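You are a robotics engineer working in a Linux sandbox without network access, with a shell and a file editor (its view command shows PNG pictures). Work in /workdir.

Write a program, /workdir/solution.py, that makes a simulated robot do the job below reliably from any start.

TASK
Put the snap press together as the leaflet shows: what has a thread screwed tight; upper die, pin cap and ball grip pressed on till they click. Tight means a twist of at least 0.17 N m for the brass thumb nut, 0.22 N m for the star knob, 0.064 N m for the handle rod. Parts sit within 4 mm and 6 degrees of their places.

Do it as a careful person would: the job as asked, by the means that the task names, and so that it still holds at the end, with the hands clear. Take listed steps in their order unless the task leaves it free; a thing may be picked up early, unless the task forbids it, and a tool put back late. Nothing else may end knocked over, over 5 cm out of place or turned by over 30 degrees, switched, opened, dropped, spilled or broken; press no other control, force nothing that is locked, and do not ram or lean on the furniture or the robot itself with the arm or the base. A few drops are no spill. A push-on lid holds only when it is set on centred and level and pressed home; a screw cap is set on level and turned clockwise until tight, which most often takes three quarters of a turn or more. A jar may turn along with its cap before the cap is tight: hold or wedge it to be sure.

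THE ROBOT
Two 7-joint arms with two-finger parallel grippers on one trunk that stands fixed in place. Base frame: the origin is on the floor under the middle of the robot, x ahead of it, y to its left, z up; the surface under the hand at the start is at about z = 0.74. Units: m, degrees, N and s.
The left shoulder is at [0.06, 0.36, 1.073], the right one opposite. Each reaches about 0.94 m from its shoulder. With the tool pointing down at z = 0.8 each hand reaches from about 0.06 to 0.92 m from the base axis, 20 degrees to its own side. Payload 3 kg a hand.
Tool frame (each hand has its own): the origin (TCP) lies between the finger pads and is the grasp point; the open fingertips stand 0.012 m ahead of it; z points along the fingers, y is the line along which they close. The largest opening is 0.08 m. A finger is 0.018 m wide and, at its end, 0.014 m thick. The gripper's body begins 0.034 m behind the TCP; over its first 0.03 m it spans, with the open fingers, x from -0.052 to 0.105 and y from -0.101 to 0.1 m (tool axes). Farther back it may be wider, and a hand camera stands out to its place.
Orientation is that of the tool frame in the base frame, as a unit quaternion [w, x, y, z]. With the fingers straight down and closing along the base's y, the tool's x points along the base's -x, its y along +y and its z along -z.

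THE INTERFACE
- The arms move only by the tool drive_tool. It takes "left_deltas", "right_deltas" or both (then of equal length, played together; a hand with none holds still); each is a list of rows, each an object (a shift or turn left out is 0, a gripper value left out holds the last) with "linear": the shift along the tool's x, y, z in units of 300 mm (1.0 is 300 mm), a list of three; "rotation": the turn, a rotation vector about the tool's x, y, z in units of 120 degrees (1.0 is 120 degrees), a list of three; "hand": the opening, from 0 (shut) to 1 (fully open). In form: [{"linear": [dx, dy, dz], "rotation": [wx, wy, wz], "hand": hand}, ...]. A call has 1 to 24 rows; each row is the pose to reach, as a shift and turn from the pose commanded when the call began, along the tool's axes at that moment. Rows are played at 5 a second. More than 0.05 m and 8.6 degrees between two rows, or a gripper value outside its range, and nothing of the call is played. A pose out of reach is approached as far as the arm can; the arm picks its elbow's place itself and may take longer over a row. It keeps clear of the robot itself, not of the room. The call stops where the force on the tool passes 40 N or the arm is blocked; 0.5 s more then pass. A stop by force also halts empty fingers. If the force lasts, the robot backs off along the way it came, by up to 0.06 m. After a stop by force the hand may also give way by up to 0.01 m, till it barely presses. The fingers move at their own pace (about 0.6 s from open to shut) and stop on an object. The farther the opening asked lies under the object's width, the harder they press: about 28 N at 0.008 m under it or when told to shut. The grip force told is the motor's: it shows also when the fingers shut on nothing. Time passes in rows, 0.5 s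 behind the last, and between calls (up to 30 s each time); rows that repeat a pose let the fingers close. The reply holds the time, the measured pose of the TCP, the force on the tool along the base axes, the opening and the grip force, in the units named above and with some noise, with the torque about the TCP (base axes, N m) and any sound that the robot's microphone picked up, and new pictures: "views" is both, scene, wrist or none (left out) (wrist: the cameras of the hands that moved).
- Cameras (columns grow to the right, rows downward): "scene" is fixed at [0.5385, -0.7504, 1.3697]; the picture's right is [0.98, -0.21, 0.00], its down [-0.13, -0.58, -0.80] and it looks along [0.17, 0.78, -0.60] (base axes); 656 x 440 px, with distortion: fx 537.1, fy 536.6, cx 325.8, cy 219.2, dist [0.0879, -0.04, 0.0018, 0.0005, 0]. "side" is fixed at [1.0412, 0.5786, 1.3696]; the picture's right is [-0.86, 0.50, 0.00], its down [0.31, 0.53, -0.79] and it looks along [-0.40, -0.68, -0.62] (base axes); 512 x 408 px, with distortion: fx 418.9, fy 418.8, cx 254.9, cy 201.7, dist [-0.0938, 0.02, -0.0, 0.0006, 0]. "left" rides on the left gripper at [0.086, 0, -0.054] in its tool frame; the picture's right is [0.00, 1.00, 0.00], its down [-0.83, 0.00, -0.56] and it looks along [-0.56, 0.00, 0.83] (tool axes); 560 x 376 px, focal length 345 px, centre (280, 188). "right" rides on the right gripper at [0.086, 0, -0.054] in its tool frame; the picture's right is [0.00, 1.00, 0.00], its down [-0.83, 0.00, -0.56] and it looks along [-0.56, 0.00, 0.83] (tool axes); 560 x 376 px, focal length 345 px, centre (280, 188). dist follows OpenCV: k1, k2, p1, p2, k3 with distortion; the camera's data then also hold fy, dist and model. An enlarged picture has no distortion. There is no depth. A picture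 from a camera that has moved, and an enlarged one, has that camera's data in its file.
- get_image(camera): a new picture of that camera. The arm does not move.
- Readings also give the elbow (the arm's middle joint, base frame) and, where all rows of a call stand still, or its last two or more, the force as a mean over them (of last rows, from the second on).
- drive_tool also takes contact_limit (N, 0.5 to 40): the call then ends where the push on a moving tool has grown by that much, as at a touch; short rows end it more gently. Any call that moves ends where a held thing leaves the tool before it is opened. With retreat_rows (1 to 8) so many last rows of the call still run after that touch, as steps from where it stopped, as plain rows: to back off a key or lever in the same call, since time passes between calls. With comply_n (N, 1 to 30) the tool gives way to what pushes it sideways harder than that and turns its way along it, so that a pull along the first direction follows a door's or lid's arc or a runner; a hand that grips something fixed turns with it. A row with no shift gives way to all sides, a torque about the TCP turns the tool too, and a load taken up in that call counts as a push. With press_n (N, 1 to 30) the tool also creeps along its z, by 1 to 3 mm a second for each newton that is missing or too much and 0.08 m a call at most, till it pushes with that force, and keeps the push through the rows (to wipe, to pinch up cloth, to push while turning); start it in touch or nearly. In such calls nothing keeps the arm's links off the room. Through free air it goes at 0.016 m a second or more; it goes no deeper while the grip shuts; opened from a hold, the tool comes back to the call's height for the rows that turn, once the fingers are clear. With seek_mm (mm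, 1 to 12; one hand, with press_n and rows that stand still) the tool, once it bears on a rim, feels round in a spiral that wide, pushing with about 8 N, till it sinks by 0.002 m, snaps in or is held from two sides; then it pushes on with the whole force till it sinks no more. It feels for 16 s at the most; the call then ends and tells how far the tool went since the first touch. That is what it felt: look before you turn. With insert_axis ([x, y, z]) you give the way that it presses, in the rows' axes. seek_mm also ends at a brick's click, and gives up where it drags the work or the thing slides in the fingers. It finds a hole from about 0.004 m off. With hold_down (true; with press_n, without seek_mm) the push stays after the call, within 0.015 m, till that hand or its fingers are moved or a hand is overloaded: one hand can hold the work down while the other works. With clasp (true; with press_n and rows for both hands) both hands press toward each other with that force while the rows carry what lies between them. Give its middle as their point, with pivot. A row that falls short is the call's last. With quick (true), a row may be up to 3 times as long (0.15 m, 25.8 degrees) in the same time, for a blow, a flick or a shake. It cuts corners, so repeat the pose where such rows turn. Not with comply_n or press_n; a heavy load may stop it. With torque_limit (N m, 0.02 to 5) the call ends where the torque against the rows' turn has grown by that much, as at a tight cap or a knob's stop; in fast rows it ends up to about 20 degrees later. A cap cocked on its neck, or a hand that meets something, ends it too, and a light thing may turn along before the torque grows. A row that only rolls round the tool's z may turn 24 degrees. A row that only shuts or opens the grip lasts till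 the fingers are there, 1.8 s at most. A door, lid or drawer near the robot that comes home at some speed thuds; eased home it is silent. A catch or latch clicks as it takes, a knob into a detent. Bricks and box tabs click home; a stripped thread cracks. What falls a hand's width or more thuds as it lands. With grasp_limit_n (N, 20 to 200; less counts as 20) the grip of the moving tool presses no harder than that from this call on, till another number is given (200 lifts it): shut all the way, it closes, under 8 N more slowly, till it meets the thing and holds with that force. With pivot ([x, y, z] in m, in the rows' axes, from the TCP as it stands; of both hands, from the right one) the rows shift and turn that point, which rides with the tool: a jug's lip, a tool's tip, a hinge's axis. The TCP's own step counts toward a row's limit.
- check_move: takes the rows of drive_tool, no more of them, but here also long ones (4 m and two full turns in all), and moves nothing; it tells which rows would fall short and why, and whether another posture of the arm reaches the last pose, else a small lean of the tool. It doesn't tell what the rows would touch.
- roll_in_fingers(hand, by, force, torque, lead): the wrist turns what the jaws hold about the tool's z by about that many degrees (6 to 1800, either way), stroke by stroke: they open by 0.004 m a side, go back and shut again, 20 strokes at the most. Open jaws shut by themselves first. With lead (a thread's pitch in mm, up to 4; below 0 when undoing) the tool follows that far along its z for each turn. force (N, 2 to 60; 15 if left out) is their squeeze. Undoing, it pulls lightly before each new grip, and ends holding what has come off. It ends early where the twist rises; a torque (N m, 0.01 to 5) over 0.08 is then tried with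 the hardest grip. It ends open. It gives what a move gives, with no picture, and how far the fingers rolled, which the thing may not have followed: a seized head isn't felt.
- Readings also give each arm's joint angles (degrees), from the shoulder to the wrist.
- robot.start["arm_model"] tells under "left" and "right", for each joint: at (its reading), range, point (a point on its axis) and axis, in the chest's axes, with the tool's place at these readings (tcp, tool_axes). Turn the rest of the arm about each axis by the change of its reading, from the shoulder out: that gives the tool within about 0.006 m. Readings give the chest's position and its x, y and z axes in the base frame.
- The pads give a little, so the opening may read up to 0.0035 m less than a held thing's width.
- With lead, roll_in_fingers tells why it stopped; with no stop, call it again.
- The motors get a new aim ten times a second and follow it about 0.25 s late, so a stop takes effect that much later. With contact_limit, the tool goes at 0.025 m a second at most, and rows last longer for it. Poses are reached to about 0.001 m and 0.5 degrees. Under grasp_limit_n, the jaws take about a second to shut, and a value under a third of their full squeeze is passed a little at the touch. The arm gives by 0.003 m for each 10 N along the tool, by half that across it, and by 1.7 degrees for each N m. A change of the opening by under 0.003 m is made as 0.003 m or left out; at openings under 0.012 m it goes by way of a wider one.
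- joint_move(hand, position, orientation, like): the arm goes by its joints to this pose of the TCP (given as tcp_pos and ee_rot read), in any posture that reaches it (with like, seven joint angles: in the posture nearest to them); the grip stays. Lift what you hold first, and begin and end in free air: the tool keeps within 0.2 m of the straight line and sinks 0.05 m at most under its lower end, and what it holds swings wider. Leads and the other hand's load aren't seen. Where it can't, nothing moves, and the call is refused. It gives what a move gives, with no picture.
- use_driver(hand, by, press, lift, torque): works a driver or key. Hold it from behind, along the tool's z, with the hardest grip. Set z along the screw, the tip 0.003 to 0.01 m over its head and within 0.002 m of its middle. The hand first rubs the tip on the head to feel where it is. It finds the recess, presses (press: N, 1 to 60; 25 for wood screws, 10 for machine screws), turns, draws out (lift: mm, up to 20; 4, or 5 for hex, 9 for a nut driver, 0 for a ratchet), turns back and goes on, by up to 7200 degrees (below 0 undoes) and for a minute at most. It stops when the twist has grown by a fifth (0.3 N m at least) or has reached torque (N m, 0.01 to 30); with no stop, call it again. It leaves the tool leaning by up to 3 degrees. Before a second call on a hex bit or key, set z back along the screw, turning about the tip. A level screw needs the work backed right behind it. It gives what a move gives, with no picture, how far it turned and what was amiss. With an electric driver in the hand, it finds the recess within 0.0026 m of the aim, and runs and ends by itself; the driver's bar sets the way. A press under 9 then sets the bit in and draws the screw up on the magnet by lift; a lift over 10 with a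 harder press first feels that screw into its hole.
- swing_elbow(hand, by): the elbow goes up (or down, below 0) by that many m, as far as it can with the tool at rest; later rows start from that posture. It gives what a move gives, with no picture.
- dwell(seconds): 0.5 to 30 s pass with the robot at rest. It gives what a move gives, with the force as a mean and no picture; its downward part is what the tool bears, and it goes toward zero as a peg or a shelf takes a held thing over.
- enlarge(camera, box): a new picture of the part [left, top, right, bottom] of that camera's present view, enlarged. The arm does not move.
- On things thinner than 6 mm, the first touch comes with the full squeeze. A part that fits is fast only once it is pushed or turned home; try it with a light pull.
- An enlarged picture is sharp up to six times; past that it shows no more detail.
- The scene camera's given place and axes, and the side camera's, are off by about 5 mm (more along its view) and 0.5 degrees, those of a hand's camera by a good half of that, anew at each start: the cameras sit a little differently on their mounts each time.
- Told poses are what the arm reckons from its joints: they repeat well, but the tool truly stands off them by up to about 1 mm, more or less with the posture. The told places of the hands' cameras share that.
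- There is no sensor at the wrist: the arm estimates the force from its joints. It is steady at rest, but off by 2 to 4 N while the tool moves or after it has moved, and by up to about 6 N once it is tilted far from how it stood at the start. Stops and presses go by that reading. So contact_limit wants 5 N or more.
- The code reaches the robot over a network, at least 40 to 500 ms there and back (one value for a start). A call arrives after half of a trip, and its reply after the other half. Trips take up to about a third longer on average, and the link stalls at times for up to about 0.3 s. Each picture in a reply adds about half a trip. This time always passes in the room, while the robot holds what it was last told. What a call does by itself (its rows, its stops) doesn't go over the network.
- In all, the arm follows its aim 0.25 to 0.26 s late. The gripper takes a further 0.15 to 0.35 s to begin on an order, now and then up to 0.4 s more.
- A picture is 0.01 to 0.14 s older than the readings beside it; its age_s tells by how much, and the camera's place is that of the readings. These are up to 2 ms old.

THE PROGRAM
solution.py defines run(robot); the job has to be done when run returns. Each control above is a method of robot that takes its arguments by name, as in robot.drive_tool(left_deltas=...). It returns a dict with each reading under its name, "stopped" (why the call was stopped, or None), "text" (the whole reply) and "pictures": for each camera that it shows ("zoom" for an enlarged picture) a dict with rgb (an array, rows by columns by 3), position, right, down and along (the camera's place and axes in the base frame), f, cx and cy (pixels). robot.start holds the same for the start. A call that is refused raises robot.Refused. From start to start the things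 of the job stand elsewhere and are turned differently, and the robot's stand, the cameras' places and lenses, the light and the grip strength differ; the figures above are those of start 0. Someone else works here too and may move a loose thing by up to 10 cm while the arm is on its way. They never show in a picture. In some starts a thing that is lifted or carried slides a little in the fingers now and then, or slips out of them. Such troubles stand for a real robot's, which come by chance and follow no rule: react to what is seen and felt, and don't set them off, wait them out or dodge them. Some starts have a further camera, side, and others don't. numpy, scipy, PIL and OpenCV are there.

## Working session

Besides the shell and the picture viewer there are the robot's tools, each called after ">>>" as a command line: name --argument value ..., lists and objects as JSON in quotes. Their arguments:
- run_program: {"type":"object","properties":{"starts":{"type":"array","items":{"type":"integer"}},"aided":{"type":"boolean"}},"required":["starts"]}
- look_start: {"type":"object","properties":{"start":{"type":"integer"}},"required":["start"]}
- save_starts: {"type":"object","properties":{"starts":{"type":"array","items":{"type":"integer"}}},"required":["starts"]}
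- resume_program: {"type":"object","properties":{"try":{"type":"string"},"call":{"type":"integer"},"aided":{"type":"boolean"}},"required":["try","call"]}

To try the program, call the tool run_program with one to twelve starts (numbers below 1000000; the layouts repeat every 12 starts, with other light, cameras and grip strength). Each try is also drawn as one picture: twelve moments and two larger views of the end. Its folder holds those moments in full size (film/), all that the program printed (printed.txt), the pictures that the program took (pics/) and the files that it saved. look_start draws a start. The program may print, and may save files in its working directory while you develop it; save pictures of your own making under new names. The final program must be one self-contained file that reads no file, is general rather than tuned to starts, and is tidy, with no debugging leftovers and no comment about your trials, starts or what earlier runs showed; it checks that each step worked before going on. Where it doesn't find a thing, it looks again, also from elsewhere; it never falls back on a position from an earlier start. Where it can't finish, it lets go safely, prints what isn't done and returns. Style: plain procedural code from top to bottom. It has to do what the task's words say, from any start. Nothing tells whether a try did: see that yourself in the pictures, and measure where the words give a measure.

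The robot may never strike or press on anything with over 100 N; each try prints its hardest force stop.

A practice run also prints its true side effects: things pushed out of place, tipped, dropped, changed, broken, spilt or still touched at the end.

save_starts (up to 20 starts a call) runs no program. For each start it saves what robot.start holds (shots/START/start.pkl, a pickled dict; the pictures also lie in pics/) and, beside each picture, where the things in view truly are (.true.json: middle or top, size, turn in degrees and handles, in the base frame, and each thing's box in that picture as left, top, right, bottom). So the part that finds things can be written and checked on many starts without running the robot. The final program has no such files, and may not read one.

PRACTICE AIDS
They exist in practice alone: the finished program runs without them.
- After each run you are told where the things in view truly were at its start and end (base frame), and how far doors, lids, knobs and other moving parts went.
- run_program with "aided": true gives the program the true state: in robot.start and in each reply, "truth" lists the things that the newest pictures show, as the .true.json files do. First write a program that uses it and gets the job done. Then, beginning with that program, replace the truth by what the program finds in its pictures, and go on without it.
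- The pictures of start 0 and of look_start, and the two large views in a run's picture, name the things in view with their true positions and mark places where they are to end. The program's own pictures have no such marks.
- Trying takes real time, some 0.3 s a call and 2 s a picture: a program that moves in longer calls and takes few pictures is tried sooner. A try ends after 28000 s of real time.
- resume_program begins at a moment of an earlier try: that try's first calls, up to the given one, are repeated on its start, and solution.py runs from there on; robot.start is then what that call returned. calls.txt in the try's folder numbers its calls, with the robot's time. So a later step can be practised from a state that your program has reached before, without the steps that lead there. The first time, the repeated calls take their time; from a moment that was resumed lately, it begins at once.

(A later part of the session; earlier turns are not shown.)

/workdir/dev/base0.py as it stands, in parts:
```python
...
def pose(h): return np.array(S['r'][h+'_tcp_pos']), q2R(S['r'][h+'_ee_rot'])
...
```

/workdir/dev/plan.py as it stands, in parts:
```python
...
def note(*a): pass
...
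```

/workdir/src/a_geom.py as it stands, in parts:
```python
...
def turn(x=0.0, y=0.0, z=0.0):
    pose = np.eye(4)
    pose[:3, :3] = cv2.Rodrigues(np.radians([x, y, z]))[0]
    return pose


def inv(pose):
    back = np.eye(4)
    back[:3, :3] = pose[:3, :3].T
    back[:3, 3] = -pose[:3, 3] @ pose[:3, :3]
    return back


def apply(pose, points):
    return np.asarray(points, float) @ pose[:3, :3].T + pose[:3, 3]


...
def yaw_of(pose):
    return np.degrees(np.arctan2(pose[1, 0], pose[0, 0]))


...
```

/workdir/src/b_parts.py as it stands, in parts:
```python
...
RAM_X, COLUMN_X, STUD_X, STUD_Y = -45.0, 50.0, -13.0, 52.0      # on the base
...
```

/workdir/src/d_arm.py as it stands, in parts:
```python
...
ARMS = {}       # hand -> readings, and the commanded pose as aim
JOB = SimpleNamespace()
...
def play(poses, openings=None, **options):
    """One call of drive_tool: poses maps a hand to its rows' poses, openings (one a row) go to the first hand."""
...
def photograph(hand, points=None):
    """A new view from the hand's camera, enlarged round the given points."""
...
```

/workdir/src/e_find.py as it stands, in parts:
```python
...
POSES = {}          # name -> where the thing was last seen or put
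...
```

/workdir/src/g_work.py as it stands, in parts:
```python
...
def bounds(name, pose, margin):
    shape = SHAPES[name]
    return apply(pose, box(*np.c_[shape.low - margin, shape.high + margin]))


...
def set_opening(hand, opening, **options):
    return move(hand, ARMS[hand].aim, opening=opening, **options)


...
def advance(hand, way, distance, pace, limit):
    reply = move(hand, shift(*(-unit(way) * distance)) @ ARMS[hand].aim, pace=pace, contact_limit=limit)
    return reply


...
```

```bash
cd /workdir && cat src/f_plan.py; cat dev/hooks.py dev/build.sh dev/log.sh
```

```text
# ---------------------------------------------------------------- planning moves

def posture(hand, tool):
    """The mm of reach to spare, the tool's angle to the arm, and the wrist's roll from the middle of its range."""
    x, y, z = -apply(inv(tool), ARMS[hand].shoulder) - 207 * Z
    across = np.hypot(x, y) - 88
    roll = np.degrees(np.arctan2(-SIDE[hand] * y, -x))
    return 718 - np.hypot(across, z), np.degrees(np.arctan2(across, z)), wrap(roll + 45)


def strain(hand, tool):
    """How awkward a pose is for the arm; infinite where it is out of reach."""
    spare, bend, roll = posture(hand, tool)
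    if spare < 0 or bend < 10 or abs(roll) > 152:
        return np.inf
    return 40 * ramp(spare, 22, 0) + 30 * ramp(bend, 45, 10) + 15 * ramp(abs(roll), 115, 152) + abs(roll) / 40


def clearance(hand, tool, opening, limit, but=(), load=None):
    """The room round the hand, and round a (shape, grip) load if given, at that pose."""
    other = ARMS[OTHER[hand]]
    mine = [(HAND, tool), *fingers(tool, opening)] + ([(load[0], tool @ load[1])] if load else [])
    lowest = min(apply(pose, shape.feelers)[:, 2].min() for shape, pose in mine)
    things = bodies(*but) + [(HAND, other.pose), *fingers(other.pose, other.width)]
    return gap(mine, things, np.clip(lowest - JOB.table, 0, limit))


def sweep(hand, start, goal):
    """Poses from start to goal, with the wrist on a straight line and rolling the way that its joint allows."""
    tip = rotvec(swing(start[:3, 2], goal[:3, 2]))
    twist = rotvec(inv(turn(*tip) @ start) @ goal)[2]
    ends = [apply(pose, -207 * Z) for pose in (start, goal)]
    routes = []
    for roll in twist, twist - np.copysign(360, twist):
        count = int(max(abs(roll) / 16, norm(tip) / 8, norm(ends[1] - ends[0]) / 40)) + 1
        routes.append([placed(turn(*(tip * s)) @ start @ turn(z=roll * s), ends[0] + (ends[1] - ends[0]) * s)
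                       @ shift(z=207) for s in np.linspace(0, 1, count + 1)])
    return min(routes, key=lambda route: max(155, *(abs(posture(hand, pose)[2]) for pose in route)))


def reachable(hand, route):
    picks = np.unique(np.linspace(0, len(route) - 1, 24).round().astype(int))
    reply = JOB.robot.check_move(**{hand + "_deltas": as_rows(hand, [route[k] for k in picks])})
    note("check", reply["text"][:300])
    return "fall short" not in reply["text"]


def route_to(hand, goal, opening):
    """The lowest way to the goal that keeps the hand and its load clear of everything."""
    arm = ARMS[hand]
    load = (SHAPES[arm.holds], arm.grip) if arm.holds else None

    def room(pose):
        return clearance(hand, pose, max(opening, arm.width), 22, [arm.holds], load)

    needed = min(room(arm.aim), room(goal)) - 1
    heights = arm.aim[2, 3], goal[2, 3]
    for height in [min(heights), *np.arange(max(heights), JOB.table + 480, 30)]:
        route = sweep(hand, *(shift(z=max(0, height - pose[2, 3])) @ pose for pose in (arm.aim, goal)))
        between = route[1:-1] + [blend(a, b, 0.5) for a, b in zip(route, route[1:])]
        if all(room(pose) > (needed if len(route) < 3 else 20) for pose in between):
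            return route + [goal]
    raise Trouble(f"the {hand} hand has no clear way")


def travel(hand, goal, way=(0, 0, 0), opening=None):
    """Takes the hand to where it hovers, that way off its goal."""
    beyond, goal = goal, shift(*way) @ goal
    route = route_to(hand, goal, opening or 0)
    if not reachable(hand, route + [beyond]):
        raise Trouble(f"the {hand} arm cannot follow its way")
    reply = move(hand, *route, opening=opening, rest=1)
    note("travel", ARMS[hand].pose[:3, 3] - goal[:3, 3], reply[hand + "_joint angles"])
    if not reply["stopped"] and norm(ARMS[hand].pose[:3, 3] - goal[:3, 3]) > 1.5:
        reply = move(hand, goal, rest=2)
        note("travel again", ARMS[hand].pose[:3, 3] - goal[:3, 3], reply[hand + "_joint angles"])
    if reply["stopped"] or norm(ARMS[hand].pose[:3, 3] - goal[:3, 3]) > 4:
        raise Trouble(f"the {hand} arm did not get where it was sent")


def park(hand):
    spot = shift(480, 450 * SIDE[hand], JOB.table + 310) @ DOWN
    if norm(ARMS[hand].aim[:3, 3] - spot[:3, 3]) > 20:
        travel(hand, spot)


def cheapest(options, extra_cost):
    """Of (cost, option) pairs, the one that is cheapest with its extra cost, which takes long to work out."""
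    best = np.inf, None
    for cost, option in sorted(options, key=lambda pair: pair[0]):
        if cost >= best[0]:
            break
        best = min(best, (cost + extra_cost(option), option), key=lambda pair: pair[0])
    return best


def crowding(tool, way, opening, things):
    """The cost of what is near the hand at that pose and on its straight way out; infinite if they touch."""
    least = 9.0
    for distance in [0, *np.linspace(8, norm(way), 2 + int(norm(way) / 15))]:
        pose = shift(*(unit(way) * distance)) @ tool
        mine = [(HAND, pose), *fingers(pose, opening)]
        floor = min(apply(at, shape.feelers)[:, 2].min() - 4 * (shape is HAND) for shape, at in mine) - JOB.table
        room = min(gap(mine[:1], things, least + 2) - 2, gap(mine[1:], things, least), floor)
        if room < (1.5 if distance else 0.6):
            return np.inf
        least = min(least, room if distance else least)
    return 25 * ramp(least, 6, 1.5) + 5 * ramp(least, 9, 6)


def best_pose(hand, name, grips, way, opening, *poses):
    """The best of these grips (part in tool) on a part at one of the poses, as (cost, tool pose)."""
    others, shape = bodies(name), SHAPES[name]
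    marks = shape.middle + np.outer((-0.3, 0, 0.45), (0, 0, shape.high[2] - shape.low[2]))

    def extra_cost(option):
        tool, pose = option
        cost = crowding(tool, way, opening, others)
        eye = apply(tool, CAMERA[:3, 3]) + way
        return cost if cost == np.inf else cost + 8 * hidden(apply(pose, marks), eye, others).sum()

    options = [(pose @ inv(grip), pose) for grip in grips for pose in poses]
    cost, option = cheapest([(max(strain(hand, o[0]), strain(hand, shift(*way) @ o[0])), o) for o in options], extra_cost)
    return cost, option and option[0]


# ---- development hooks
import pickle, time, traceback, os
np.set_printoptions(precision=2, suppress=True, linewidth=200)
_N = SimpleNamespace(pic=0, call=0, t=0.0)
def six(T): return np.r_[T[:3, 3], rotvec(T)]
def _f(a):
    if isinstance(a, (float, np.floating)): return '%.2f' % a
    if isinstance(a, (tuple, list)): return '(' + ' '.join(map(_f, a)) + ')'
    return str(a)
def note(*a):
    open('log.txt', 'a').write('%d|%.0f ' % (_N.call, _N.t) + ' '.join(map(_f, a)) + '\n')
_view_of = view_of
def view_of(hand, picture):
    v = _view_of(hand, picture)
    _N.pic += 1
    o = ARMS[OTHER[hand]]
    v.name = 'p%03d' % _N.pic
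    pickle.dump(dict(hand=hand, told=v.told, f=v.f, centre=v.centre, width=v.width, other=(o.pose, o.width), mount=dict(MOUNT),
                     png=cv2.imencode('.png', v.image.astype(np.uint8)[:, :, ::-1])[1]), open(v.name + '.view', 'wb'))
    note('pic', v.name, hand)
    return v
_fit = fit
_FITS = []
def _key(shape): return next((n for n, s in {**SHAPES, 'FINGER': FINGER, 'HAND': HAND}.items() if s is shape), None)
def fit(sights, pose, spread, *a, **k):
    r = _fit(sights, pose, spread, *a, **k)
    who = traceback.extract_stack()[-2].name
    if who not in ('candidates', 'calibrate', 'match_cameras'):
        _FITS.append(dict(who=who, call=_N.call, sights=[(v.name, fr, [(_key(s), p) for s, p in m], [(_key(s), p) for s, p in o]) for v, fr, m, o in sights],
                          pose=pose, spread=spread, a=a, k=k, result=r))
    return r
def extra(r):
    return ' | '.join(l for l in r['text'].split('\n') if l and not l.startswith(('left_', 'right_', 'chest', 'time_s')) and 'joints allow' not in l)
class Spy:
    def __init__(s, robot): s.r = robot; s.start = robot.start; s.Refused = robot.Refused
    def __getattr__(s, n):
        def call(**k):
            _N.call += 1
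            r = getattr(s.r, n)(**k)
            _N.t = r.get('time_s', _N.t); _N.last = r
            if n not in ('get_image', 'enlarge', 'check_move') and extra(r): note('  >', n, {a: b for a, b in k.items() if 'deltas' not in a and 'axis' not in a}, extra(r)[:400])
            return r
        return call
def save(tag):
    pickle.dump(_FITS, open('fits.pkl', 'wb'))
    st = dict(POSES=POSES, FITTED=FITTED, MOUNT=MOUNT, ARMS=ARMS, JOB={k: v for k, v in vars(JOB).items() if k != 'robot'}, call=_N.call, pic=_N.pic)
    pickle.dump(st, open('state_%s.pkl' % tag.replace(' ', '_'), 'wb')); note('STATE', tag)
def restore(robot, st):
    JOB.robot = robot; POSES.update(st['POSES']); FITTED[:] = st['FITTED']; MOUNT.update(st['MOUNT']); ARMS.update(st['ARMS'])
    vars(JOB).update(st['JOB']); _N.call = st['call']; _N.pic = st['pic']; read(robot.start)
STATE = None
def run(robot):
    robot = Spy(robot)
    try:
        if STATE: restore(robot, pickle.loads(STATE))
        work(robot)
    except Exception:
        note(traceback.format_exc()); print(traceback.format_exc()[-300:])
    save('end')
#!/bin/bash
# build.sh experiment.py [state.pkl]
cd /workdir; cat src/*.py dev/hooks.py $1 > solution.py
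if [ -n "$2" ]; then python3 -c "
import pickle,sys
b=open('$2','rb').read(); print('resume at call',pickle.loads(b)['call'],file=sys.stderr); print('STATE =',repr(b))" >> solution.py; fi
python3 -m py_compile solution.py
#!/bin/bash
# log.sh run [from call] [extra grep -v pattern]
awk -F'|' -v a=${2:-0} '!($1+0>0) || $1+0>=a' /workdir/runs/$1*/log.txt | grep -v -e claim -e ' pic ' -e 'in reach' -e '~~' -e "${3:-zzzz}" | sed 's/; the commanded pose.*//; s/the force on the tool changed by as much as was asked/touch/' | cut -c1-230
```

```bash
cd /workdir && cat src/g_work.py
```

```text
# ---------------------------------------------------------------- handling parts

# Where each part may be gripped: the middle of the pads in the part's frame, the width there, and the
# part's turn under a hand that closes along its y.
HOLDS = {
    "holder": [((0, 0, 22.7), 30, 0)], "lower die": [((0, 0, 20.2), 17, 0)],
    "fence": [((0, y, 10.7), 21.8, 90) for y in (-34, 34)],
    "first nut": [((0, 0, 12.7), 24.7, 0)], "second nut": [((0, 0, 12.7), 24.7, 0)],
    "spacer": [((0, 0, 29), 28, 0)], "head": [((-6, 0, 80), 35.9, 0)], "collar": [((0, 0, 10.5), 33, 0)],
    "knob": [((0, 0, 19.5), 31.5, 0)], "spring": [((0, 0, 22), 22.8, 0)], "ram": [((0, 0, 72), 16, 0)],
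    "lever": [((-8, 0, 15), 16, 0)], "rod": [((0, 0, 57), 14, 0)], "ball": [((0, 0, 13.3), 32, 0)],
    "cap": [((0, 0, 13.5), 16, 0)], "pin": [((0, 0, 53), 16, 0)], "upper die": [((0, 0, 21.5), 13, 0)],
}

# Where each part goes: what carries it, its pose on that, and how far it slides in.
SEATS = {
    "holder": ("base", shift(RAM_X, 0, 20.5), 10.3), "lower die": ("holder", shift(z=12.6), 9),
    "fence": ("base", shift(STUD_X, 0, 19.8), 21.8),
    "first nut": ("base", shift(STUD_X, STUD_Y, 29.7), 11.9), "second nut": ("base", shift(STUD_X, -STUD_Y, 29.7), 11.9),
    "spacer": ("base", shift(COLUMN_X, 0, 62.6), 93.1), "head": ("base", shift(HEAD_X, 0, 97.6), 58.1),
    "collar": ("base", shift(COLUMN_X, 0, 133.5), 22.2), "knob": ("base", shift(COLUMN_X, 0, 141.3), 14.4),
    "spring": ("head", shift(RAM_X - HEAD_X, 0, 34.8), 4),
}

# Holds that only serve to bring a part nearer.
LOOSE_HOLDS = {"spacer": [((0, 0, 29), 39, yaw) for yaw in (30, 45, 60)]}
LEANS = (0, 7, -7, 14, -14, 21, -21, 30, -30, 40, 50, 58)


@functools.cache
def grips_on(name, hold, lean, short=0):
    """The part's poses in the tool for one hold and lean of the hand, in sets that differ only by its symmetry.

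    With short, the pads stand that much off the hold, toward the hand.
    """
    spot, width, yaw = hold
    period = PERIODS.get(name, 15)
    corner = 4.7 * (abs(np.cos(np.radians(lean))) + abs(np.sin(np.radians(lean))) - 1)    # of the leaning pad
    tool = shift(short * np.sign(lean), 0, corner * (name != "ball")) @ turn(y=lean) @ DOWN @ shift(z=-PAD_MIDDLE)
    sets = [[inv(turn(z=spin) @ shift(*spot) @ turn(z=yaw + side) @ tool) for spin in range(0, 360, period)]
            for side in ((0, 180) if period == 360 else (0,))]
    hand = [(HAND, np.eye(4)), *fingers(np.eye(4), width + 8)]
    return [grips for grips in sets if gap(hand, [(SHAPES[name], grips[0])], 3) > 2.5]


def seat_of(name):
    """Where the part belongs now, and the way from there out to where it hovers."""
    carrier, local, depth = SEATS[name]
    return POSES[carrier] @ local, Z * (depth + 7)


def way_up(name):
    return Z * 48.0


def plan_carry(name, start, goals, way, loosely=False):
    """The best way to carry a loose part to one of the goals in one hand; its cost is infinite if there is none."""
    def cost_of(plan):
        cost, plan.pick = best_pose(plan.hand, name, plan.grips, way_up(name), plan.hold[1] + 9, start)
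        return cost if cost == np.inf else cost + best_pose(plan.hand, name, plan.grips, way, plan.hold[1] + 5, *goals)[0]

    holds = HOLDS[name] + LOOSE_HOLDS.get(name, []) * loosely
    options = [(abs(lean) + 3 * short + 10 * (hold not in HOLDS[name]),
                SimpleNamespace(hand=hand, hold=hold, grips=grips, lean=lean, short=short))
               for hand, hold, lean, short in itertools.product(HANDS, holds, LEANS, (0, 5)[:1 + loosely])
               for grips in grips_on(name, hold, lean, short)]
    return cheapest(options, cost_of)


def free_spots(name):
    """Poses on bare table, the nearest to the part first, that an arm reaches with ease."""
    grid = np.mgrid[580:860:20, -440:441:20, JOB.table:JOB.table + 1].reshape(3, -1).T
    room = np.min([depth_outside(shape, apply(inv(pose), grid + 6 * Z)) for shape, pose in bodies(name)], axis=0)
    span = np.min([norm(grid[:, :2] - arm.shoulder[:2]) for arm in ARMS.values()], axis=0)
    room -= norm(SHAPES[name].high[:2])
    cost = norm(grid - POSES[name][:3, 3]) + 5 * np.maximum(0, 80 - room) + 3 * np.maximum(0, span - 740)
    cost[room < 25] = np.inf
    spots = []
    while len(spots) < 4 and cost.min() < np.inf:
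        spots.append(shift(*grid[cost.argmin()]))
        cost[norm(grid - spots[-1][:3, 3]) < 70] = np.inf
    return spots


def plan_fetch(name):
    """A plan to carry the part to its seat, or else a plan and poses for setting it down at a better spot first."""
    seat, way = seat_of(name)
    cost, plan = plan_carry(name, POSES[name], [seat], way)
    best = cost, plan, None
    for spot in free_spots(name) if cost > 90 else []:
        turns = [spot @ turn(z=yaw) for yaw in range(0, PERIODS.get(name, 1), 15)]
        onward = np.array([plan_carry(name, pose, [seat], way)[0] for pose in turns])
        if onward.min() + 30 < best[0]:
            stops = [pose for pose, cost in zip(turns, onward) if cost < onward.min() + 12]
            cost, plan = plan_carry(name, POSES[name], stops, way_up(name), loosely=True)
            best = min(best, (cost / 2 + onward.min() + 30, plan, stops), key=lambda option: option[0])
        if best[2]:
            break
    return best


def bounds(name, pose, margin):
    shape = SHAPES[name]
    return apply(pose, box(*np.c_[shape.low - margin, shape.high + margin]))


def close_in(hand, goal, way, distances):
    """Nears a pose against the way in steps, making up each time for what the arm stood off."""
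    arm = ARMS[hand]
    for distance in distances:
        off = arm.pose[:3, 3] - arm.aim[:3, 3]
        askew = placed(arm.aim, 0) @ inv(placed(arm.pose, 0))
        reply = move(hand, placed(askew @ goal, goal[:3, 3] + unit(way) * distance - off), pace=12)
        note("close_in", distance, off, arm.pose[:3, 3] - goal[:3, 3], rotvec(arm.pose @ inv(goal)), arm.force)
        if reply["stopped"]:
            raise Trouble(f"the {hand} hand was stopped on its way in")


def set_opening(hand, opening, **options):
    return move(hand, ARMS[hand].aim, opening=opening, **options)


def take(hand, name, hold, pick):
    """Looks closely at a loose part, grips it and lifts it."""
    arm, way = ARMS[hand], way_up(name)
    grip = inv(pick) @ POSES[name]
    park(OTHER[hand])
    travel(hand, pick, way, opening=hold[1] + 9)
    view = photograph(hand, bounds(name, POSES[name], 7))
    sights = [(view, np.eye(4), members_of(name), bodies(name))]
    pose, seen = fit(sights, POSES[name], [3, 3, 0.3, 0, 0, 4 * (name in PERIODS)])
    note("take", name, seen, six(pose), six(pose) - six(POSES[name]))
    if seen < 0.35:
        raise Trouble(f"the {name} is not where it was")
    POSES[name] = pose
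    close_in(hand, pose @ inv(grip), way, (14, 0))
    set_opening(hand, 0)
    note("gripped", arm.width, hold[1], arm.force)
    if not -4 < arm.width - hold[1] < 2:
        raise Trouble(f"the grip on the {name} failed")
    arm.holds, arm.grip = name, inv(arm.pose) @ pose
    arm.grip = shift(y=-apply(arm.grip, hold[0])[1]) @ arm.grip
    if name in JOB.in_rack:
        JOB.in_rack.remove(name)
    move(hand, shift(*way) @ arm.aim, pace=15)
    note("lifted", arm.width, arm.force)


def look_at_press(hand, spot, name):
    """Updates the press's pose from pictures that show the spot; gives the pictures."""
    arm = ARMS[hand]
    near = spot + box((-16, 16), (-16, 16), (-12, 5))
    if name:
        near = np.vstack([near, bounds(name, arm.pose @ arm.grip if arm.holds else POSES[name], 3)])
    views = [photograph(hand), photograph(hand, near)]
    members = [(SHAPES[part], POSES[part]) for part in FITTED]
    sights = [(view, np.eye(4), members, bodies(*FITTED)) for view in views]
    change, seen = fit(sights, np.eye(4), [2, 2, 1, 0.1, 0.1, 0.6], pivot=spot)
    note("press", seen, apply(change, spot) - spot, rotvec(change))
    if seen < 0.3:
        raise Trouble("the press is not where it was")
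    level = shift(*apply(change, spot)) @ turn(z=yaw_of(change)) @ shift(*-spot)
    POSES.update({part: level @ POSES[part] for part in FITTED})
    return views


def look_at_grip(hand, views):
    arm = ARMS[hand]
    sights = [(view, arm.pose, members_of(arm.holds), bodies(arm.holds)) for view in views]
    grip, seen = fit(sights, arm.grip, [1, 0.2, 1, 0.2, 2, 0.2], pivot=PAD_MIDDLE * Z)
    note("grip", seen, six(grip @ inv(arm.grip)))
    if seen < 0.3:
        raise Trouble(f"the {arm.holds} does not show in the hand")
    arm.grip = grip


def aligned(name, seat, pose):
    """Of the seat's turns that the part's symmetry allows, the one nearest to the pose."""
    spin = yaw_of(inv(seat) @ pose)
    return seat @ turn(z=spin - (wrap(spin, PERIODS[name]) if name in PERIODS else 0))


def bring(hand, way, *goals):
    """Takes the held part to hover at the best of the goals; gives the tool's pose at that goal."""
    arm = ARMS[hand]
    grips = [arm.grip @ turn(z=spin) for spin in range(0, 360, PERIODS.get(arm.holds, 5))]
    _, tool = best_pose(hand, arm.holds, grips, way, arm.width + 6.4, *goals)
    if tool is None:
        raise Trouble(f"the {arm.holds} cannot be put in place as it is held")
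    travel(hand, tool, way)
    return tool


def line_up(hand):
    """Brings the held part just before its seat; gives the tool's pose for when it is home, and the way out."""
    arm = ARMS[hand]
    name = arm.holds
    seat, way = seat_of(name)
    bring(hand, way, seat)
    mouth = apply(seat, (COLUMN_X - HEAD_X) * X * (name == "head")) + way - 7 * unit(way)
    look_at_grip(hand, look_at_press(hand, mouth, name))
    seat, way = seat_of(name)
    home = aligned(name, seat, arm.pose @ arm.grip) @ inv(arm.grip)
    close_in(hand, home, way, norm(way) - np.array([2, 3.5, 5]))
    return home, way


def short_of(hand, home, way):
    return (ARMS[hand].pose[:3, 3] - home[:3, 3]) @ unit(way)


def advance(hand, way, distance, pace, limit):
    reply = move(hand, shift(*(-unit(way) * distance)) @ ARMS[hand].aim, pace=pace, contact_limit=limit)
    return reply


def slide_home(hand, home, way):
    arm = ARMS[hand]
    for _ in range(3):
        for stop_at, pace in (short_of(hand, home, way) - 5, 1.2), (3, 3.5), (-3, 1.0):
            if short_of(hand, home, way) > stop_at + 0.5:
                reply = advance(hand, way, short_of(hand, home, way) - stop_at, pace, 7)
                note("slide", arm.pose[:3, 3] - home[:3, 3], arm.force, arm.torque)
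                if reply["stopped"]:
                    break
        if short_of(hand, home, way) < 2.5:
            return
        move(hand, arm.aim, rest=2, press_n=10, seek_mm=3, insert_axis=(-unit(way) @ arm.aim[:3, :3]).tolist())
        note("SEEK", arm.pose[:3, 3] - home[:3, 3], arm.force)
    if short_of(hand, home, way) > 2.5:
        raise Trouble(f"the {arm.holds} does not go home")


def let_go(hand, way):
    arm = ARMS[hand]
    POSES[arm.holds] = arm.pose @ arm.grip
    move(hand, arm.pose)
    arm.holds = None
    set_opening(hand, arm.width + 6.4)
    move(hand, shift(*way) @ arm.aim, pace=15, rest=1)


def check_seated(hand, name):
    views = look_at_press(hand, apply(POSES[name], SHAPES[name].middle), name)
    seat = aligned(name, seat_of(name)[0], POSES[name])
    sights = [(view, np.eye(4), members_of(name), bodies(name)) for view in views]
    POSES[name], seen = fit(sights, seat, [1, 1, 1, 0.5, 0.5, 2 * (name in PERIODS)])
    note("SEATED", name, seen, six(inv(seat) @ POSES[name]))
    FITTED.append(name)


def set_down(hand, stops):
    way = way_up(ARMS[hand].holds)
    tool = bring(hand, way, *stops)
    close_in(hand, tool, way, [4])
    advance(hand, way, 6, 1.0, 6)
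    let_go(hand, way)


def fetch(name):
    for _ in range(3):
        cost, plan, stops = plan_fetch(name)
        if plan is None:
            break
        note("PLAN", name, cost, plan.hand, plan.hold, plan.lean, plan.short, posture(plan.hand, plan.pick), bool(stops))
        take(plan.hand, name, plan.hold, plan.pick)
        if not stops:
            return plan.hand
        set_down(plan.hand, stops)
    raise Trouble(f"no way to carry the {name}")


def put_on(name):
    hand = fetch(name)
    home, way = line_up(hand)
    slide_home(hand, home, way)
    let_go(hand, unit(way) * max(35, norm(way)))
    check_seated(hand, name)


def first_look():
    views = [view_of(hand, JOB.robot.start["pictures"][hand]) for hand in HANDS]
    for left, right in ((690, 320, 18), (640, -20, 10)), ((640, 110, 10), (680, -230, 18)):
        move_both({hand: [shift(x, y, JOB.table + 330) @ turn(y=lean) @ DOWN]
                   for hand, (x, y, lean) in zip(HANDS, (left, right))}, rest=1)
        views += [photograph(hand) for hand in HANDS]
    for hand in HANDS:
        calibrate(hand, views)
    detect(["base"], views)
    match_cameras(views)
    POSES.clear()
    detect(list(SHAPES), views)
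```

View /workdir/pics/leaflet.png

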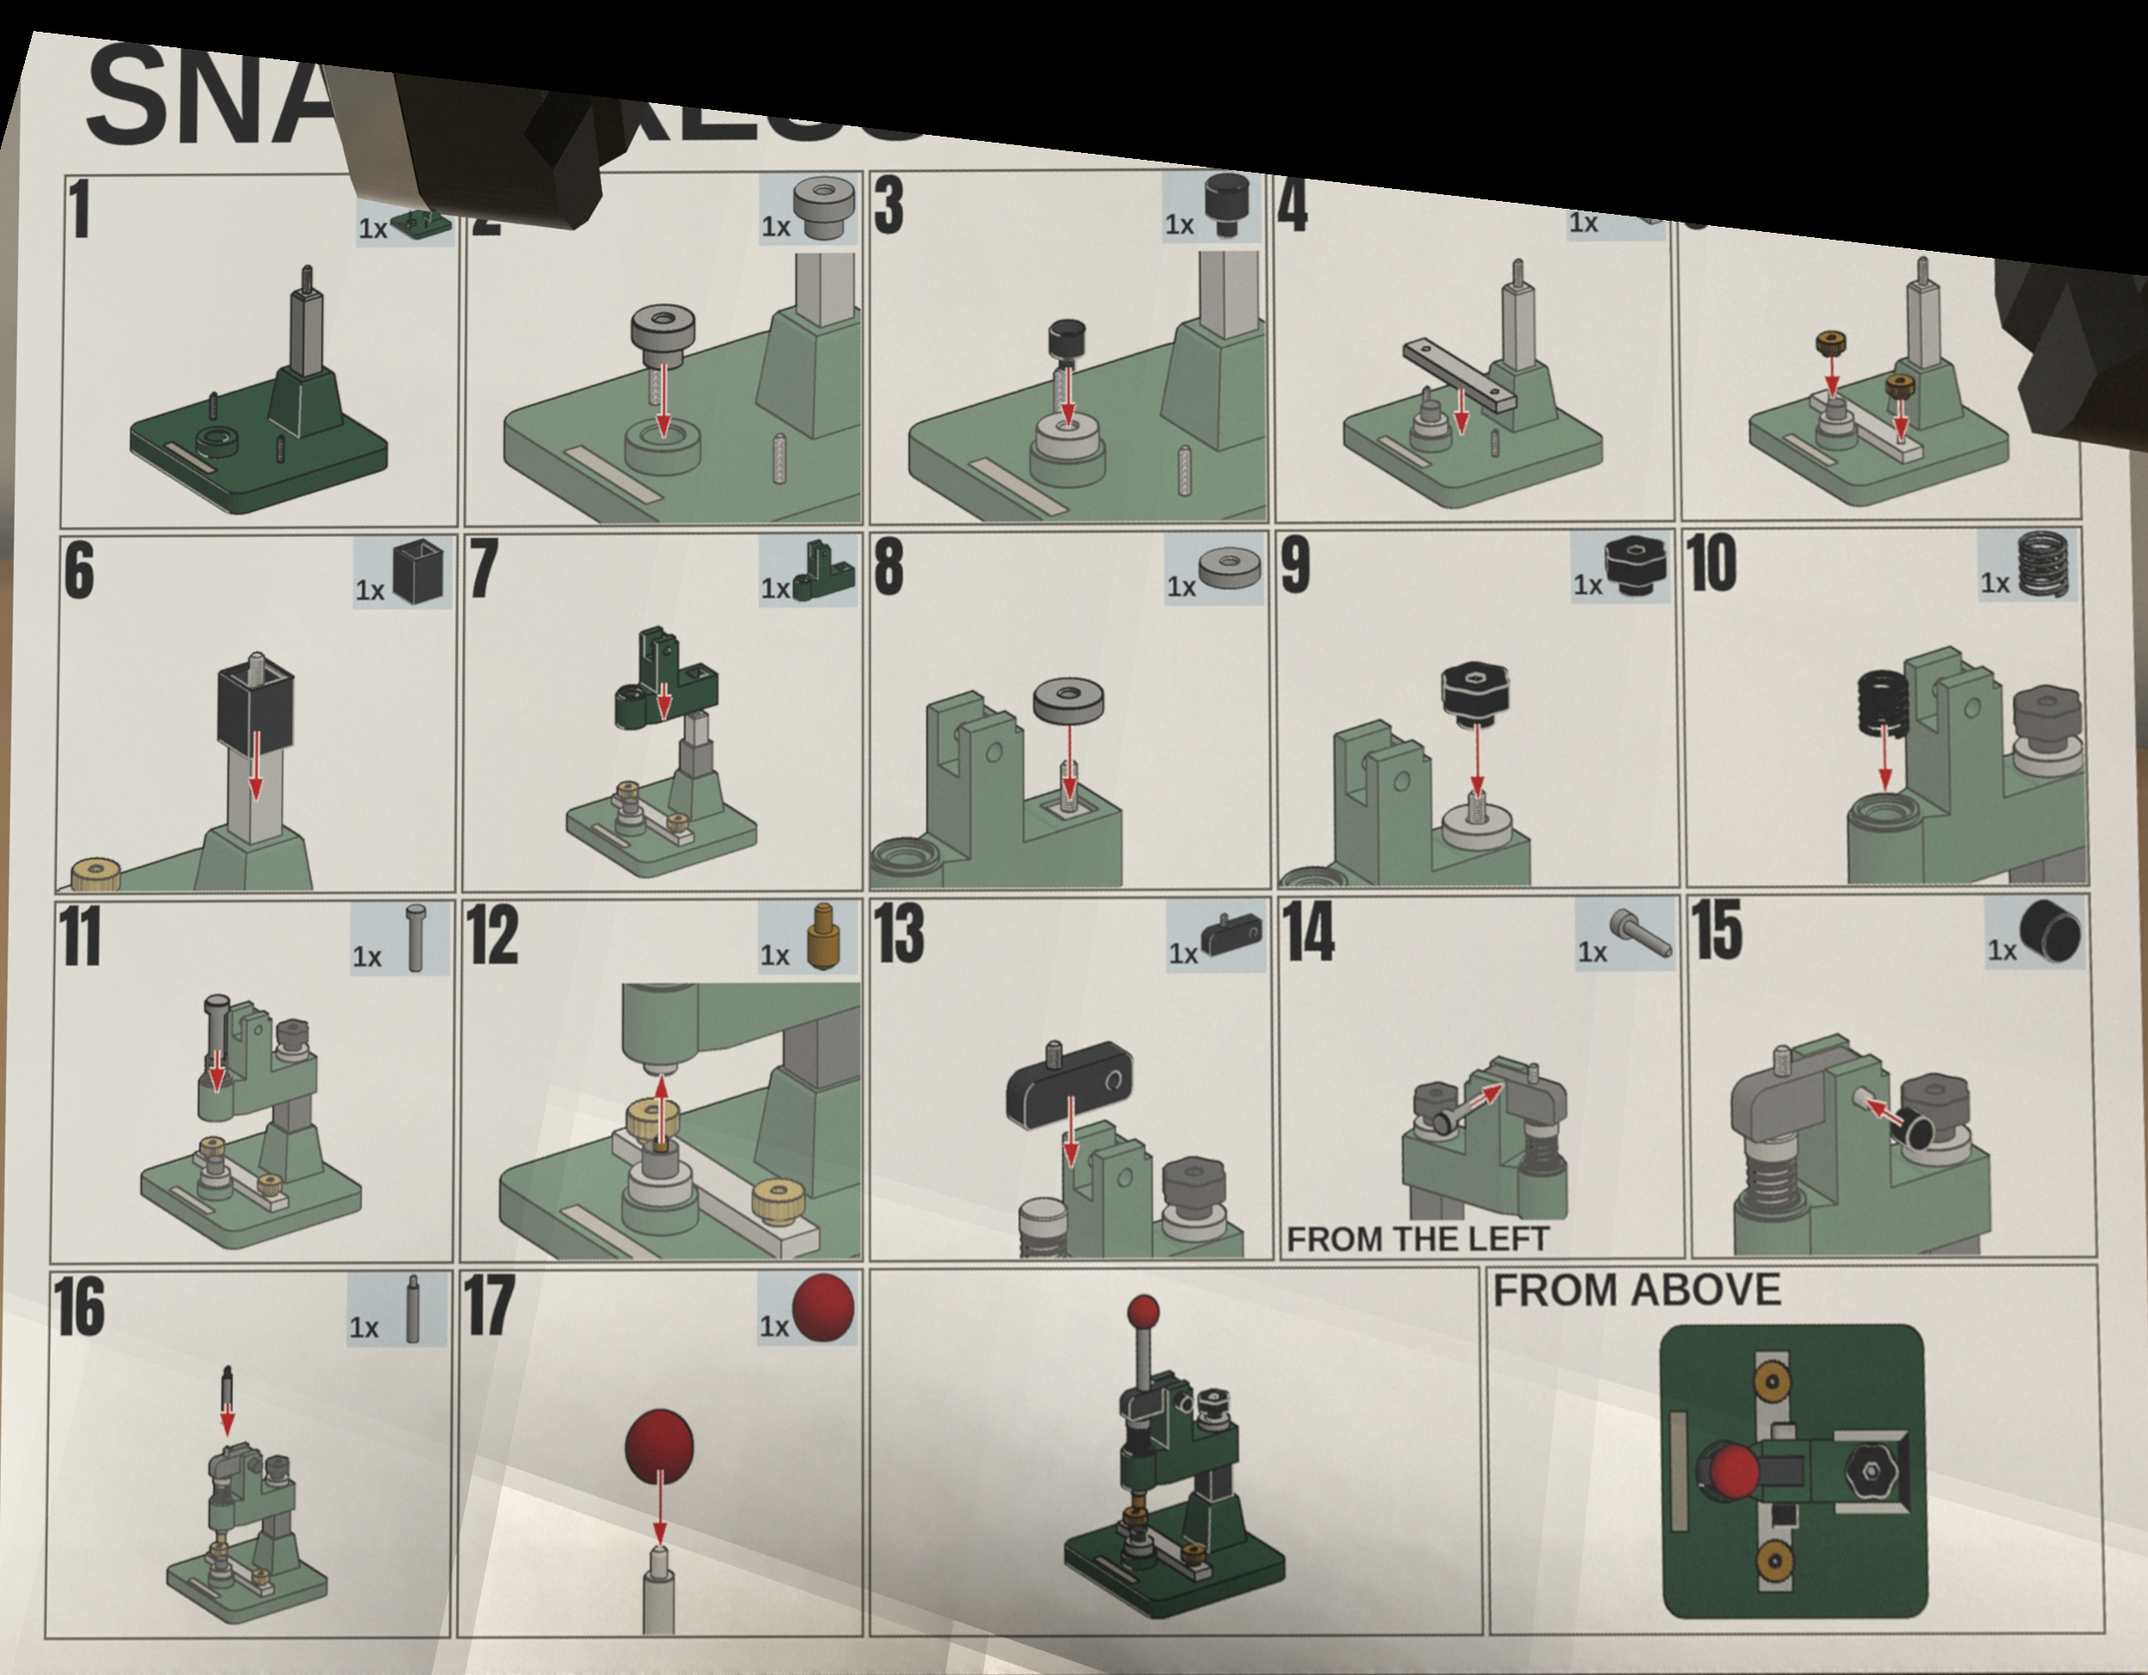

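```bash
cd /workdir && dev/log.sh 016 55; cat /tmp/e.py; cat dev/show.py dev/lib.py dev/plan.py
```

```text
56|92 travel [-0.46 -0.36  0.18] (29.20 47.00 14.50 92.40 -7.70 37.70 -48.20)
57|92 take fence 0.83 [ 575.44 -147.42  740.01    0.     -0.     -3.17] [-1.38  2.15  0.01 -0.    0.   -0.07]
58|93 close_in 14 [-0.46 -0.36  0.18] [ 0.38  0.2  13.67] [0.03 0.15 0.32] [1.8 0.3 0.9]
59|94 close_in 0 [-0.08 -0.16 -0.15] [ 0.28 -0.4   0.47] [-0.14  0.12 -0.25] [ 1.  -0.5  1.4]
60|96 gripped 21.50 21.80 [ 1.1 -0.5  1.3]
61|97 lifted 21.50 [ 0.8 -1.  -0.4]
63|101 travel [-0.03 -0.04  0.22] (19.10 56.60 11.10 73.30 -4.20 47.00 -56.30)
65|101 press 0.64 [0.9  1.56 1.76] [-0.08  0.28 -0.24]
65|101 grip 0.72 [0.03 0.52 0.12 0.05 0.6  0.24]
66|102 close_in 26.80 [-0.03 -0.04  0.22] [-0.26 -0.25 26.54] [0.11 0.15 0.17] [ 0.7 -0.4 -0.2]
67|103 close_in 25.30 [-0.29 -0.29 -0.04] [-0.26  0.35 25.64] [ 0.11  0.11 -0.4 ] [ 0.9 -0.5 -0.3]
68|104 close_in 23.80 [-0.55  0.05  0.31] [ 0.84  0.05 23.74] [-0.3   0.21  0.17] [ 0.3 -0.8 -1.1]
69|106 slide [ 0.54  0.05 18.64] [ 0.3 -1.1 -0.8] [ 0.32  0.16 -0.01]
70|107 slide [ 0.54 -0.05  2.44] [ 1.2  0.4 -1.5] [0.05 0.26 0.23]
71|109   > drive_tool {'contact_limit': 7} stopped in row 6 (left hand): touch
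71|109 slide [0.54 0.15 0.24] [0.5 0.  0.3] [0.04 0.15 0.21]
76|113 press 0.64 [-0.48  0.28 -0.16] [-0.03  0.31 -0.08]
76|113 SEATED fence 0.81 [ 0.54 -0.01  0.08 -0.02  0.25  0.26]
76|113 STATE fence
76|113 PLAN first nut 16.13 left ((0 0 12.70) 24.70 0) 0 0 (26.14 80.87 -2.76) False
78|119 travel [-0.57  0.45 -0.81] (35.50 61.80 11.00 62.00 -11.70 56.90 -43.00)
79|119 take first nut 0.50 [ 629.56 -156.15  739.7     0.      0.      0.  ] [-1.24  2.07 -0.3   0.    0.    0.  ]
80|120 close_in 14 [-0.57  0.45 -0.81] [-0.44 -0.32 14.2 ] [-0.   -0.16  0.32] [ 1.  -0.1  0.4]
81|122 close_in 0 [-1.01  0.13 -0.61] [ 0.16 -0.72  0.1 ] [-0.   -0.16 -0.16] [-0.4  0.3  1.4]
82|123 gripped 24.20 24.70 [0.6 0.  3.5]
83|124 lifted 24.20 [ 1.1  0.1 -0.2]
85|129 travel [-0.77 -0.59 -0.49] (21.80 55.80 7.30 72.40 -7.40 52.00 -39.40)
87|129 press 0.71 [ 0.19 -0.24 -0.36] [-0.15  0.22  0.13]
87|129 grip 0.55 [-0.43  0.16  0.43  0.07 -0.43  0.01]
88|130 close_in 16.90 [-0.77 -0.59 -0.49] [ 0.55  0.6  17.23] [ 0.    0.07 -0.  ] [0.6 0.  0.7]
89|131 close_in 15.40 [-0.22  0.01 -0.16] [ 0.45 -0.9  15.83] [ 0.03 -0.09 -0.  ] [ 0.8  0.1 -0.1]
90|132 close_in 13.90 [ 0.23 -0.89  0.28] [-0.55  0.6  13.63] [ 0.    0.07 -0.  ] [0.7 0.1 0.5]
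90|132 STATE end
def work(robot):
    wake(robot); first_look(); save('look')
    for n in ['holder','lower die','fence']:
        put_on(n); save(n)
    h=fetch('first nut'); JOB.home,JOB.way=line_up(h); JOB.hand=h
# show.py run [who-filter] [from call] [to call]: overlays of the fits
exec(open('/workdir/dev/lib.py').read())
ALL={**SHAPES,'FINGER':FINGER,'HAND':HAND}
def fits_of(d): return pickle.load(open(d+'/fits.pkl','rb'))
def sights_of(d,f): return [(load('%s/%s.view'%(d,n)),fr,[(ALL[k],p) for k,p in m],[(ALL[k],p) for k,p in o]) for n,fr,m,o in f['sights']]
def overlay(sight,pose,text=''):
    v,fr,m,o=sight; B=[(s,fr@pose@p) for s,p in m]
    px=np.vstack([outline(v,*b,B[:k]+B[k+1:]+o,most=300)[1] for k,b in enumerate(B)])
    return draw(v,np.vstack([px]*(1+500//max(1,len(px)))),text)
if __name__=='__main__':
    d=glob.glob('/workdir/runs/'+sys.argv[1]+'*')[0]; who=sys.argv[2] if len(sys.argv)>2 else ''; lo,hi=(list(map(int,sys.argv[3:5]))+[0,9999][len(sys.argv[3:5]):])
    ims=[]
    for f in fits_of(d):
        if any(w in f['who'] for w in who.split(',')) and lo<=f['call']<=hi:
            S=sights_of(d,f)
            for s in S[:1] if 'press' in f['who'] else S[-1:]: ims.append(overlay(s,f['result'][0],'%s %d %.2f'%(f['who'],f['call'],f['result'][1])))
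    print(len(ims)); ims=ims[-12:]; mont(ims,3 if len(ims)>4 else 2 if len(ims)!=3 else 3,sc=1 if len(ims)<=9 else .9)
import glob,os,sys,pickle,time
for _f in sorted(glob.glob('/workdir/src/*.py')): exec(compile(open(_f).read(),_f,'exec'))
np.set_printoptions(precision=2,suppress=True,linewidth=170)
MOUNT.update(left=np.eye(4),right=np.eye(4))
def six(T): return np.r_[T[:3,3],rotvec(T)]
def load(f,mount=True):
    d=pickle.load(open(f,'rb'))
    v=SimpleNamespace(hand=d['hand'],told=d['told'],f=d['f'],centre=d['centre'],width=d['width'],name=os.path.basename(f)[:-5]); v.tool=v.told@inv(CAMERA)
    if mount: MOUNT.update(d['mount'])
    v.other=d['other']; v.blockers=fingers(v.tool,v.width)+fingers(*d['other'])+[(HAND,d['other'][0])]
    prepare(v,cv2.imdecode(d['png'],1)[:,:,::-1]); return v
def draw(v,px=(),text=''):
    im=(255*(v.image[:,:,::-1]/255.)**.6).astype(np.uint8).copy()
    for u in px: cv2.circle(im,(int(round(u[0])),int(round(u[1]))),1 if len(px)<500 else 0,(0,0,255),-1)
    im=im[::-1,::-1].copy(); cv2.putText(im,v.name+' '+text,(3,14),0,.5,(0,255,255)); return im
def mont(ims,cols,out='/workdir/pics/m1.png',sc=1):
    ims=[cv2.resize(i,(int(560*sc),int(376*sc)),interpolation=cv2.INTER_AREA) for i in ims]
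    while len(ims)%cols: ims.append(ims[0]*0)
    cv2.imwrite(out,np.vstack([np.hstack(ims[i:i+cols]) for i in range(0,len(ims),cols)]))
def last(): return sorted(glob.glob('/workdir/runs/*'))[-1]
import json
TN={'press base':'base','die holder':'holder','cupped lower die':'lower die','cloth fence':'fence','square spacer':'spacer','press head':'head','clamp collar':'collar','return spring':'spring','press ram':'ram','lever block':'lever','pivot pin':'pin','brass thumb nut':'nut','star knob':'knob','brass upper die':'upper die','pin cap':'cap'}
def truth(s):
    out={}
    for f in glob.glob('/workdir/shots/%d/pics/*.true.json'%(s%12)):
        for t in json.load(open(f))['things']:
            if t['name'] in TN: out[TN[t['name']],tuple(t['centre'])]=shift(t['centre'][0]*1000,t['centre'][1]*1000,t['foot_top_z'][0]*1000)@turn(z=t['yaw']+90)
    return [(k[0],v) for k,v in out.items()]
exec(open('/workdir/dev/lib.py').read())
def note(*a): pass
def world(s):
    st=pickle.load(open('/workdir/shots/%d/start.pkl'%s,'rb')); wake(SimpleNamespace(start=st)); POSES.clear(); FITTED[:]=['base']
    for n,T in truth(s): POSES[n if n!='nut' else 'second nut' if 'first nut' in POSES else 'first nut']=T
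    POSES['rack']=POSES['upper die']@inv(RACKED['upper die']); POSES['rod']=POSES['rack']@RACKED['rod']
    for h in HANDS: ARMS[h].pose=ARMS[h].aim=shift(480,450*SIDE[h],1050)@DOWN
if __name__=='__main__':
  for s in map(int,sys.argv[1:]):
    world(s); out=''
    for n in SEATS:
        if n not in POSES: continue
        t=time.time(); c,p,st=plan_fetch(n)
        out+='%s c%.0f %s%s t%.0f; '%(n[:6],c,p and '%s%d/%d'%(p.hand[0],p.lean,p.short),' via' if st else '',time.time()-t)
        POSES[n]=seat_of(n)[0]
    print(s,out,flush=True)
```

```bash
cd /workdir && cat > /tmp/e.py <<'E'
def work(robot):
    h=JOB.hand; arm=ARMS[h]; home,way=JOB.home,JOB.way
    def st(t): note(t, arm.pose[:3,3]-home[:3,3], round(yaw_of(inv(home)@arm.pose)), arm.width, arm.force, arm.torque)
    advance(h,way,16,1.0,6); st('touch')
    col=apply(inv(arm.pose)@POSES['base'],(COLUMN_X,0,0)); mid=np.degrees(np.arctan2(-col[1],-col[0])); note('mid',mid)
    def roll(a,pace=20,**k):
        n=int(np.ceil(abs(a)/pace)); A=arm.aim
        return play({h:[A@turn(z=a*(i+1)/n) for i in range(n)]},**k)
    roll(mid+50,press_n=4,torque_limit=0.3); st('roll')
    for i in range(8):
        set_opening(h,31); st('open')
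        if i%3==0: photograph(h,bounds('first nut',arm.pose@arm.grip,12))
        roll(-100,23); set_opening(h,0); st('shut')
        r=roll(100,torque_limit=0.3,**(dict(press_n=4) if i%2==0 else {})); st('roll')
E
dev/build.sh /tmp/e.py runs/016_start0/state_end.pkl
```

```text
resume at call 90
```

>>> resume_program --try "016_start0" --call 90

```text
start 0: the program ran to its end; ended at 185 s after 37 calls; force stops 1, the hardest at 40 N; side effects: sp nut1 is still touched; picture: runs/017_start0/film.png
truly, at the start (base frame, m): press base middle [0.747, -0.028, 0.818], turned -84.0 degrees; die holder middle [0.715, -0.159, 0.75], turned -109.0 degrees; cupped lower die middle [0.831, -0.232, 0.767], turned -100.0 degrees; cloth fence middle [0.576, -0.148, 0.745], turned -93.0 degrees; square spacer middle [0.904, 0.124, 0.757], turned -77.0 degrees; press head middle [0.612, 0.147, 0.787], turned -77.0 degrees; clamp collar middle [0.887, 0.184, 0.744], turned -87.0 degrees; return spring middle [0.801, 0.182, 0.752], turned -82.0 degrees; press ram middle [0.69, 0.293, 0.78], turned -87.0 degrees; lever block middle [0.6, 0.264, 0.758], turned -86.0 degrees; pivot pin middle [0.815, -0.321, 0.772], turned -100.0 degrees; brass thumb nut middle [0.591, -0.042, 0.747], turned -92.0 degrees; brass thumb nut middle [0.63, -0.157, 0.747], turned -89.0 degrees; star knob middle [0.706, 0.237, 0.75], turned -72.0 degrees; brass upper die middle [0.823, -0.276, 0.769], turned -100.0 degrees; pin cap middle [0.708, -0.291, 0.747], turned -110.0 degrees
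truly, at the end (base frame, m): press base middle [0.751, -0.026, 0.818], turned -82.0 degrees; die holder middle [0.707, -0.033, 0.771], turned -105.0 degrees; cupped lower die middle [0.707, -0.033, 0.783], turned -87.0 degrees; cloth fence middle [0.739, -0.028, 0.765], turned -82.0 degrees; square spacer middle [0.904, 0.124, 0.757], turned -77.0 degrees; press head middle [0.612, 0.147, 0.787], turned -77.0 degrees; clamp collar middle [0.887, 0.184, 0.744], turned -87.0 degrees; return spring middle [0.801, 0.182, 0.752], turned -82.0 degrees; press ram middle [0.69, 0.293, 0.78], turned -87.0 degrees; lever block middle [0.6, 0.264, 0.758], turned -86.0 degrees; pivot pin middle [0.815, -0.321, 0.772], turned -100.0 degrees; brass thumb nut middle [0.591, -0.042, 0.747], turned -92.0 degrees; brass thumb nut middle [0.731, 0.024, 0.781], turned 78.0 degrees; star knob middle [0.706, 0.237, 0.75], turned -72.0 degrees; brass upper die middle [0.823, -0.276, 0.769], turned -100.0 degrees; pin cap middle [0.708, -0.291, 0.747], turned -110.0 degrees
```

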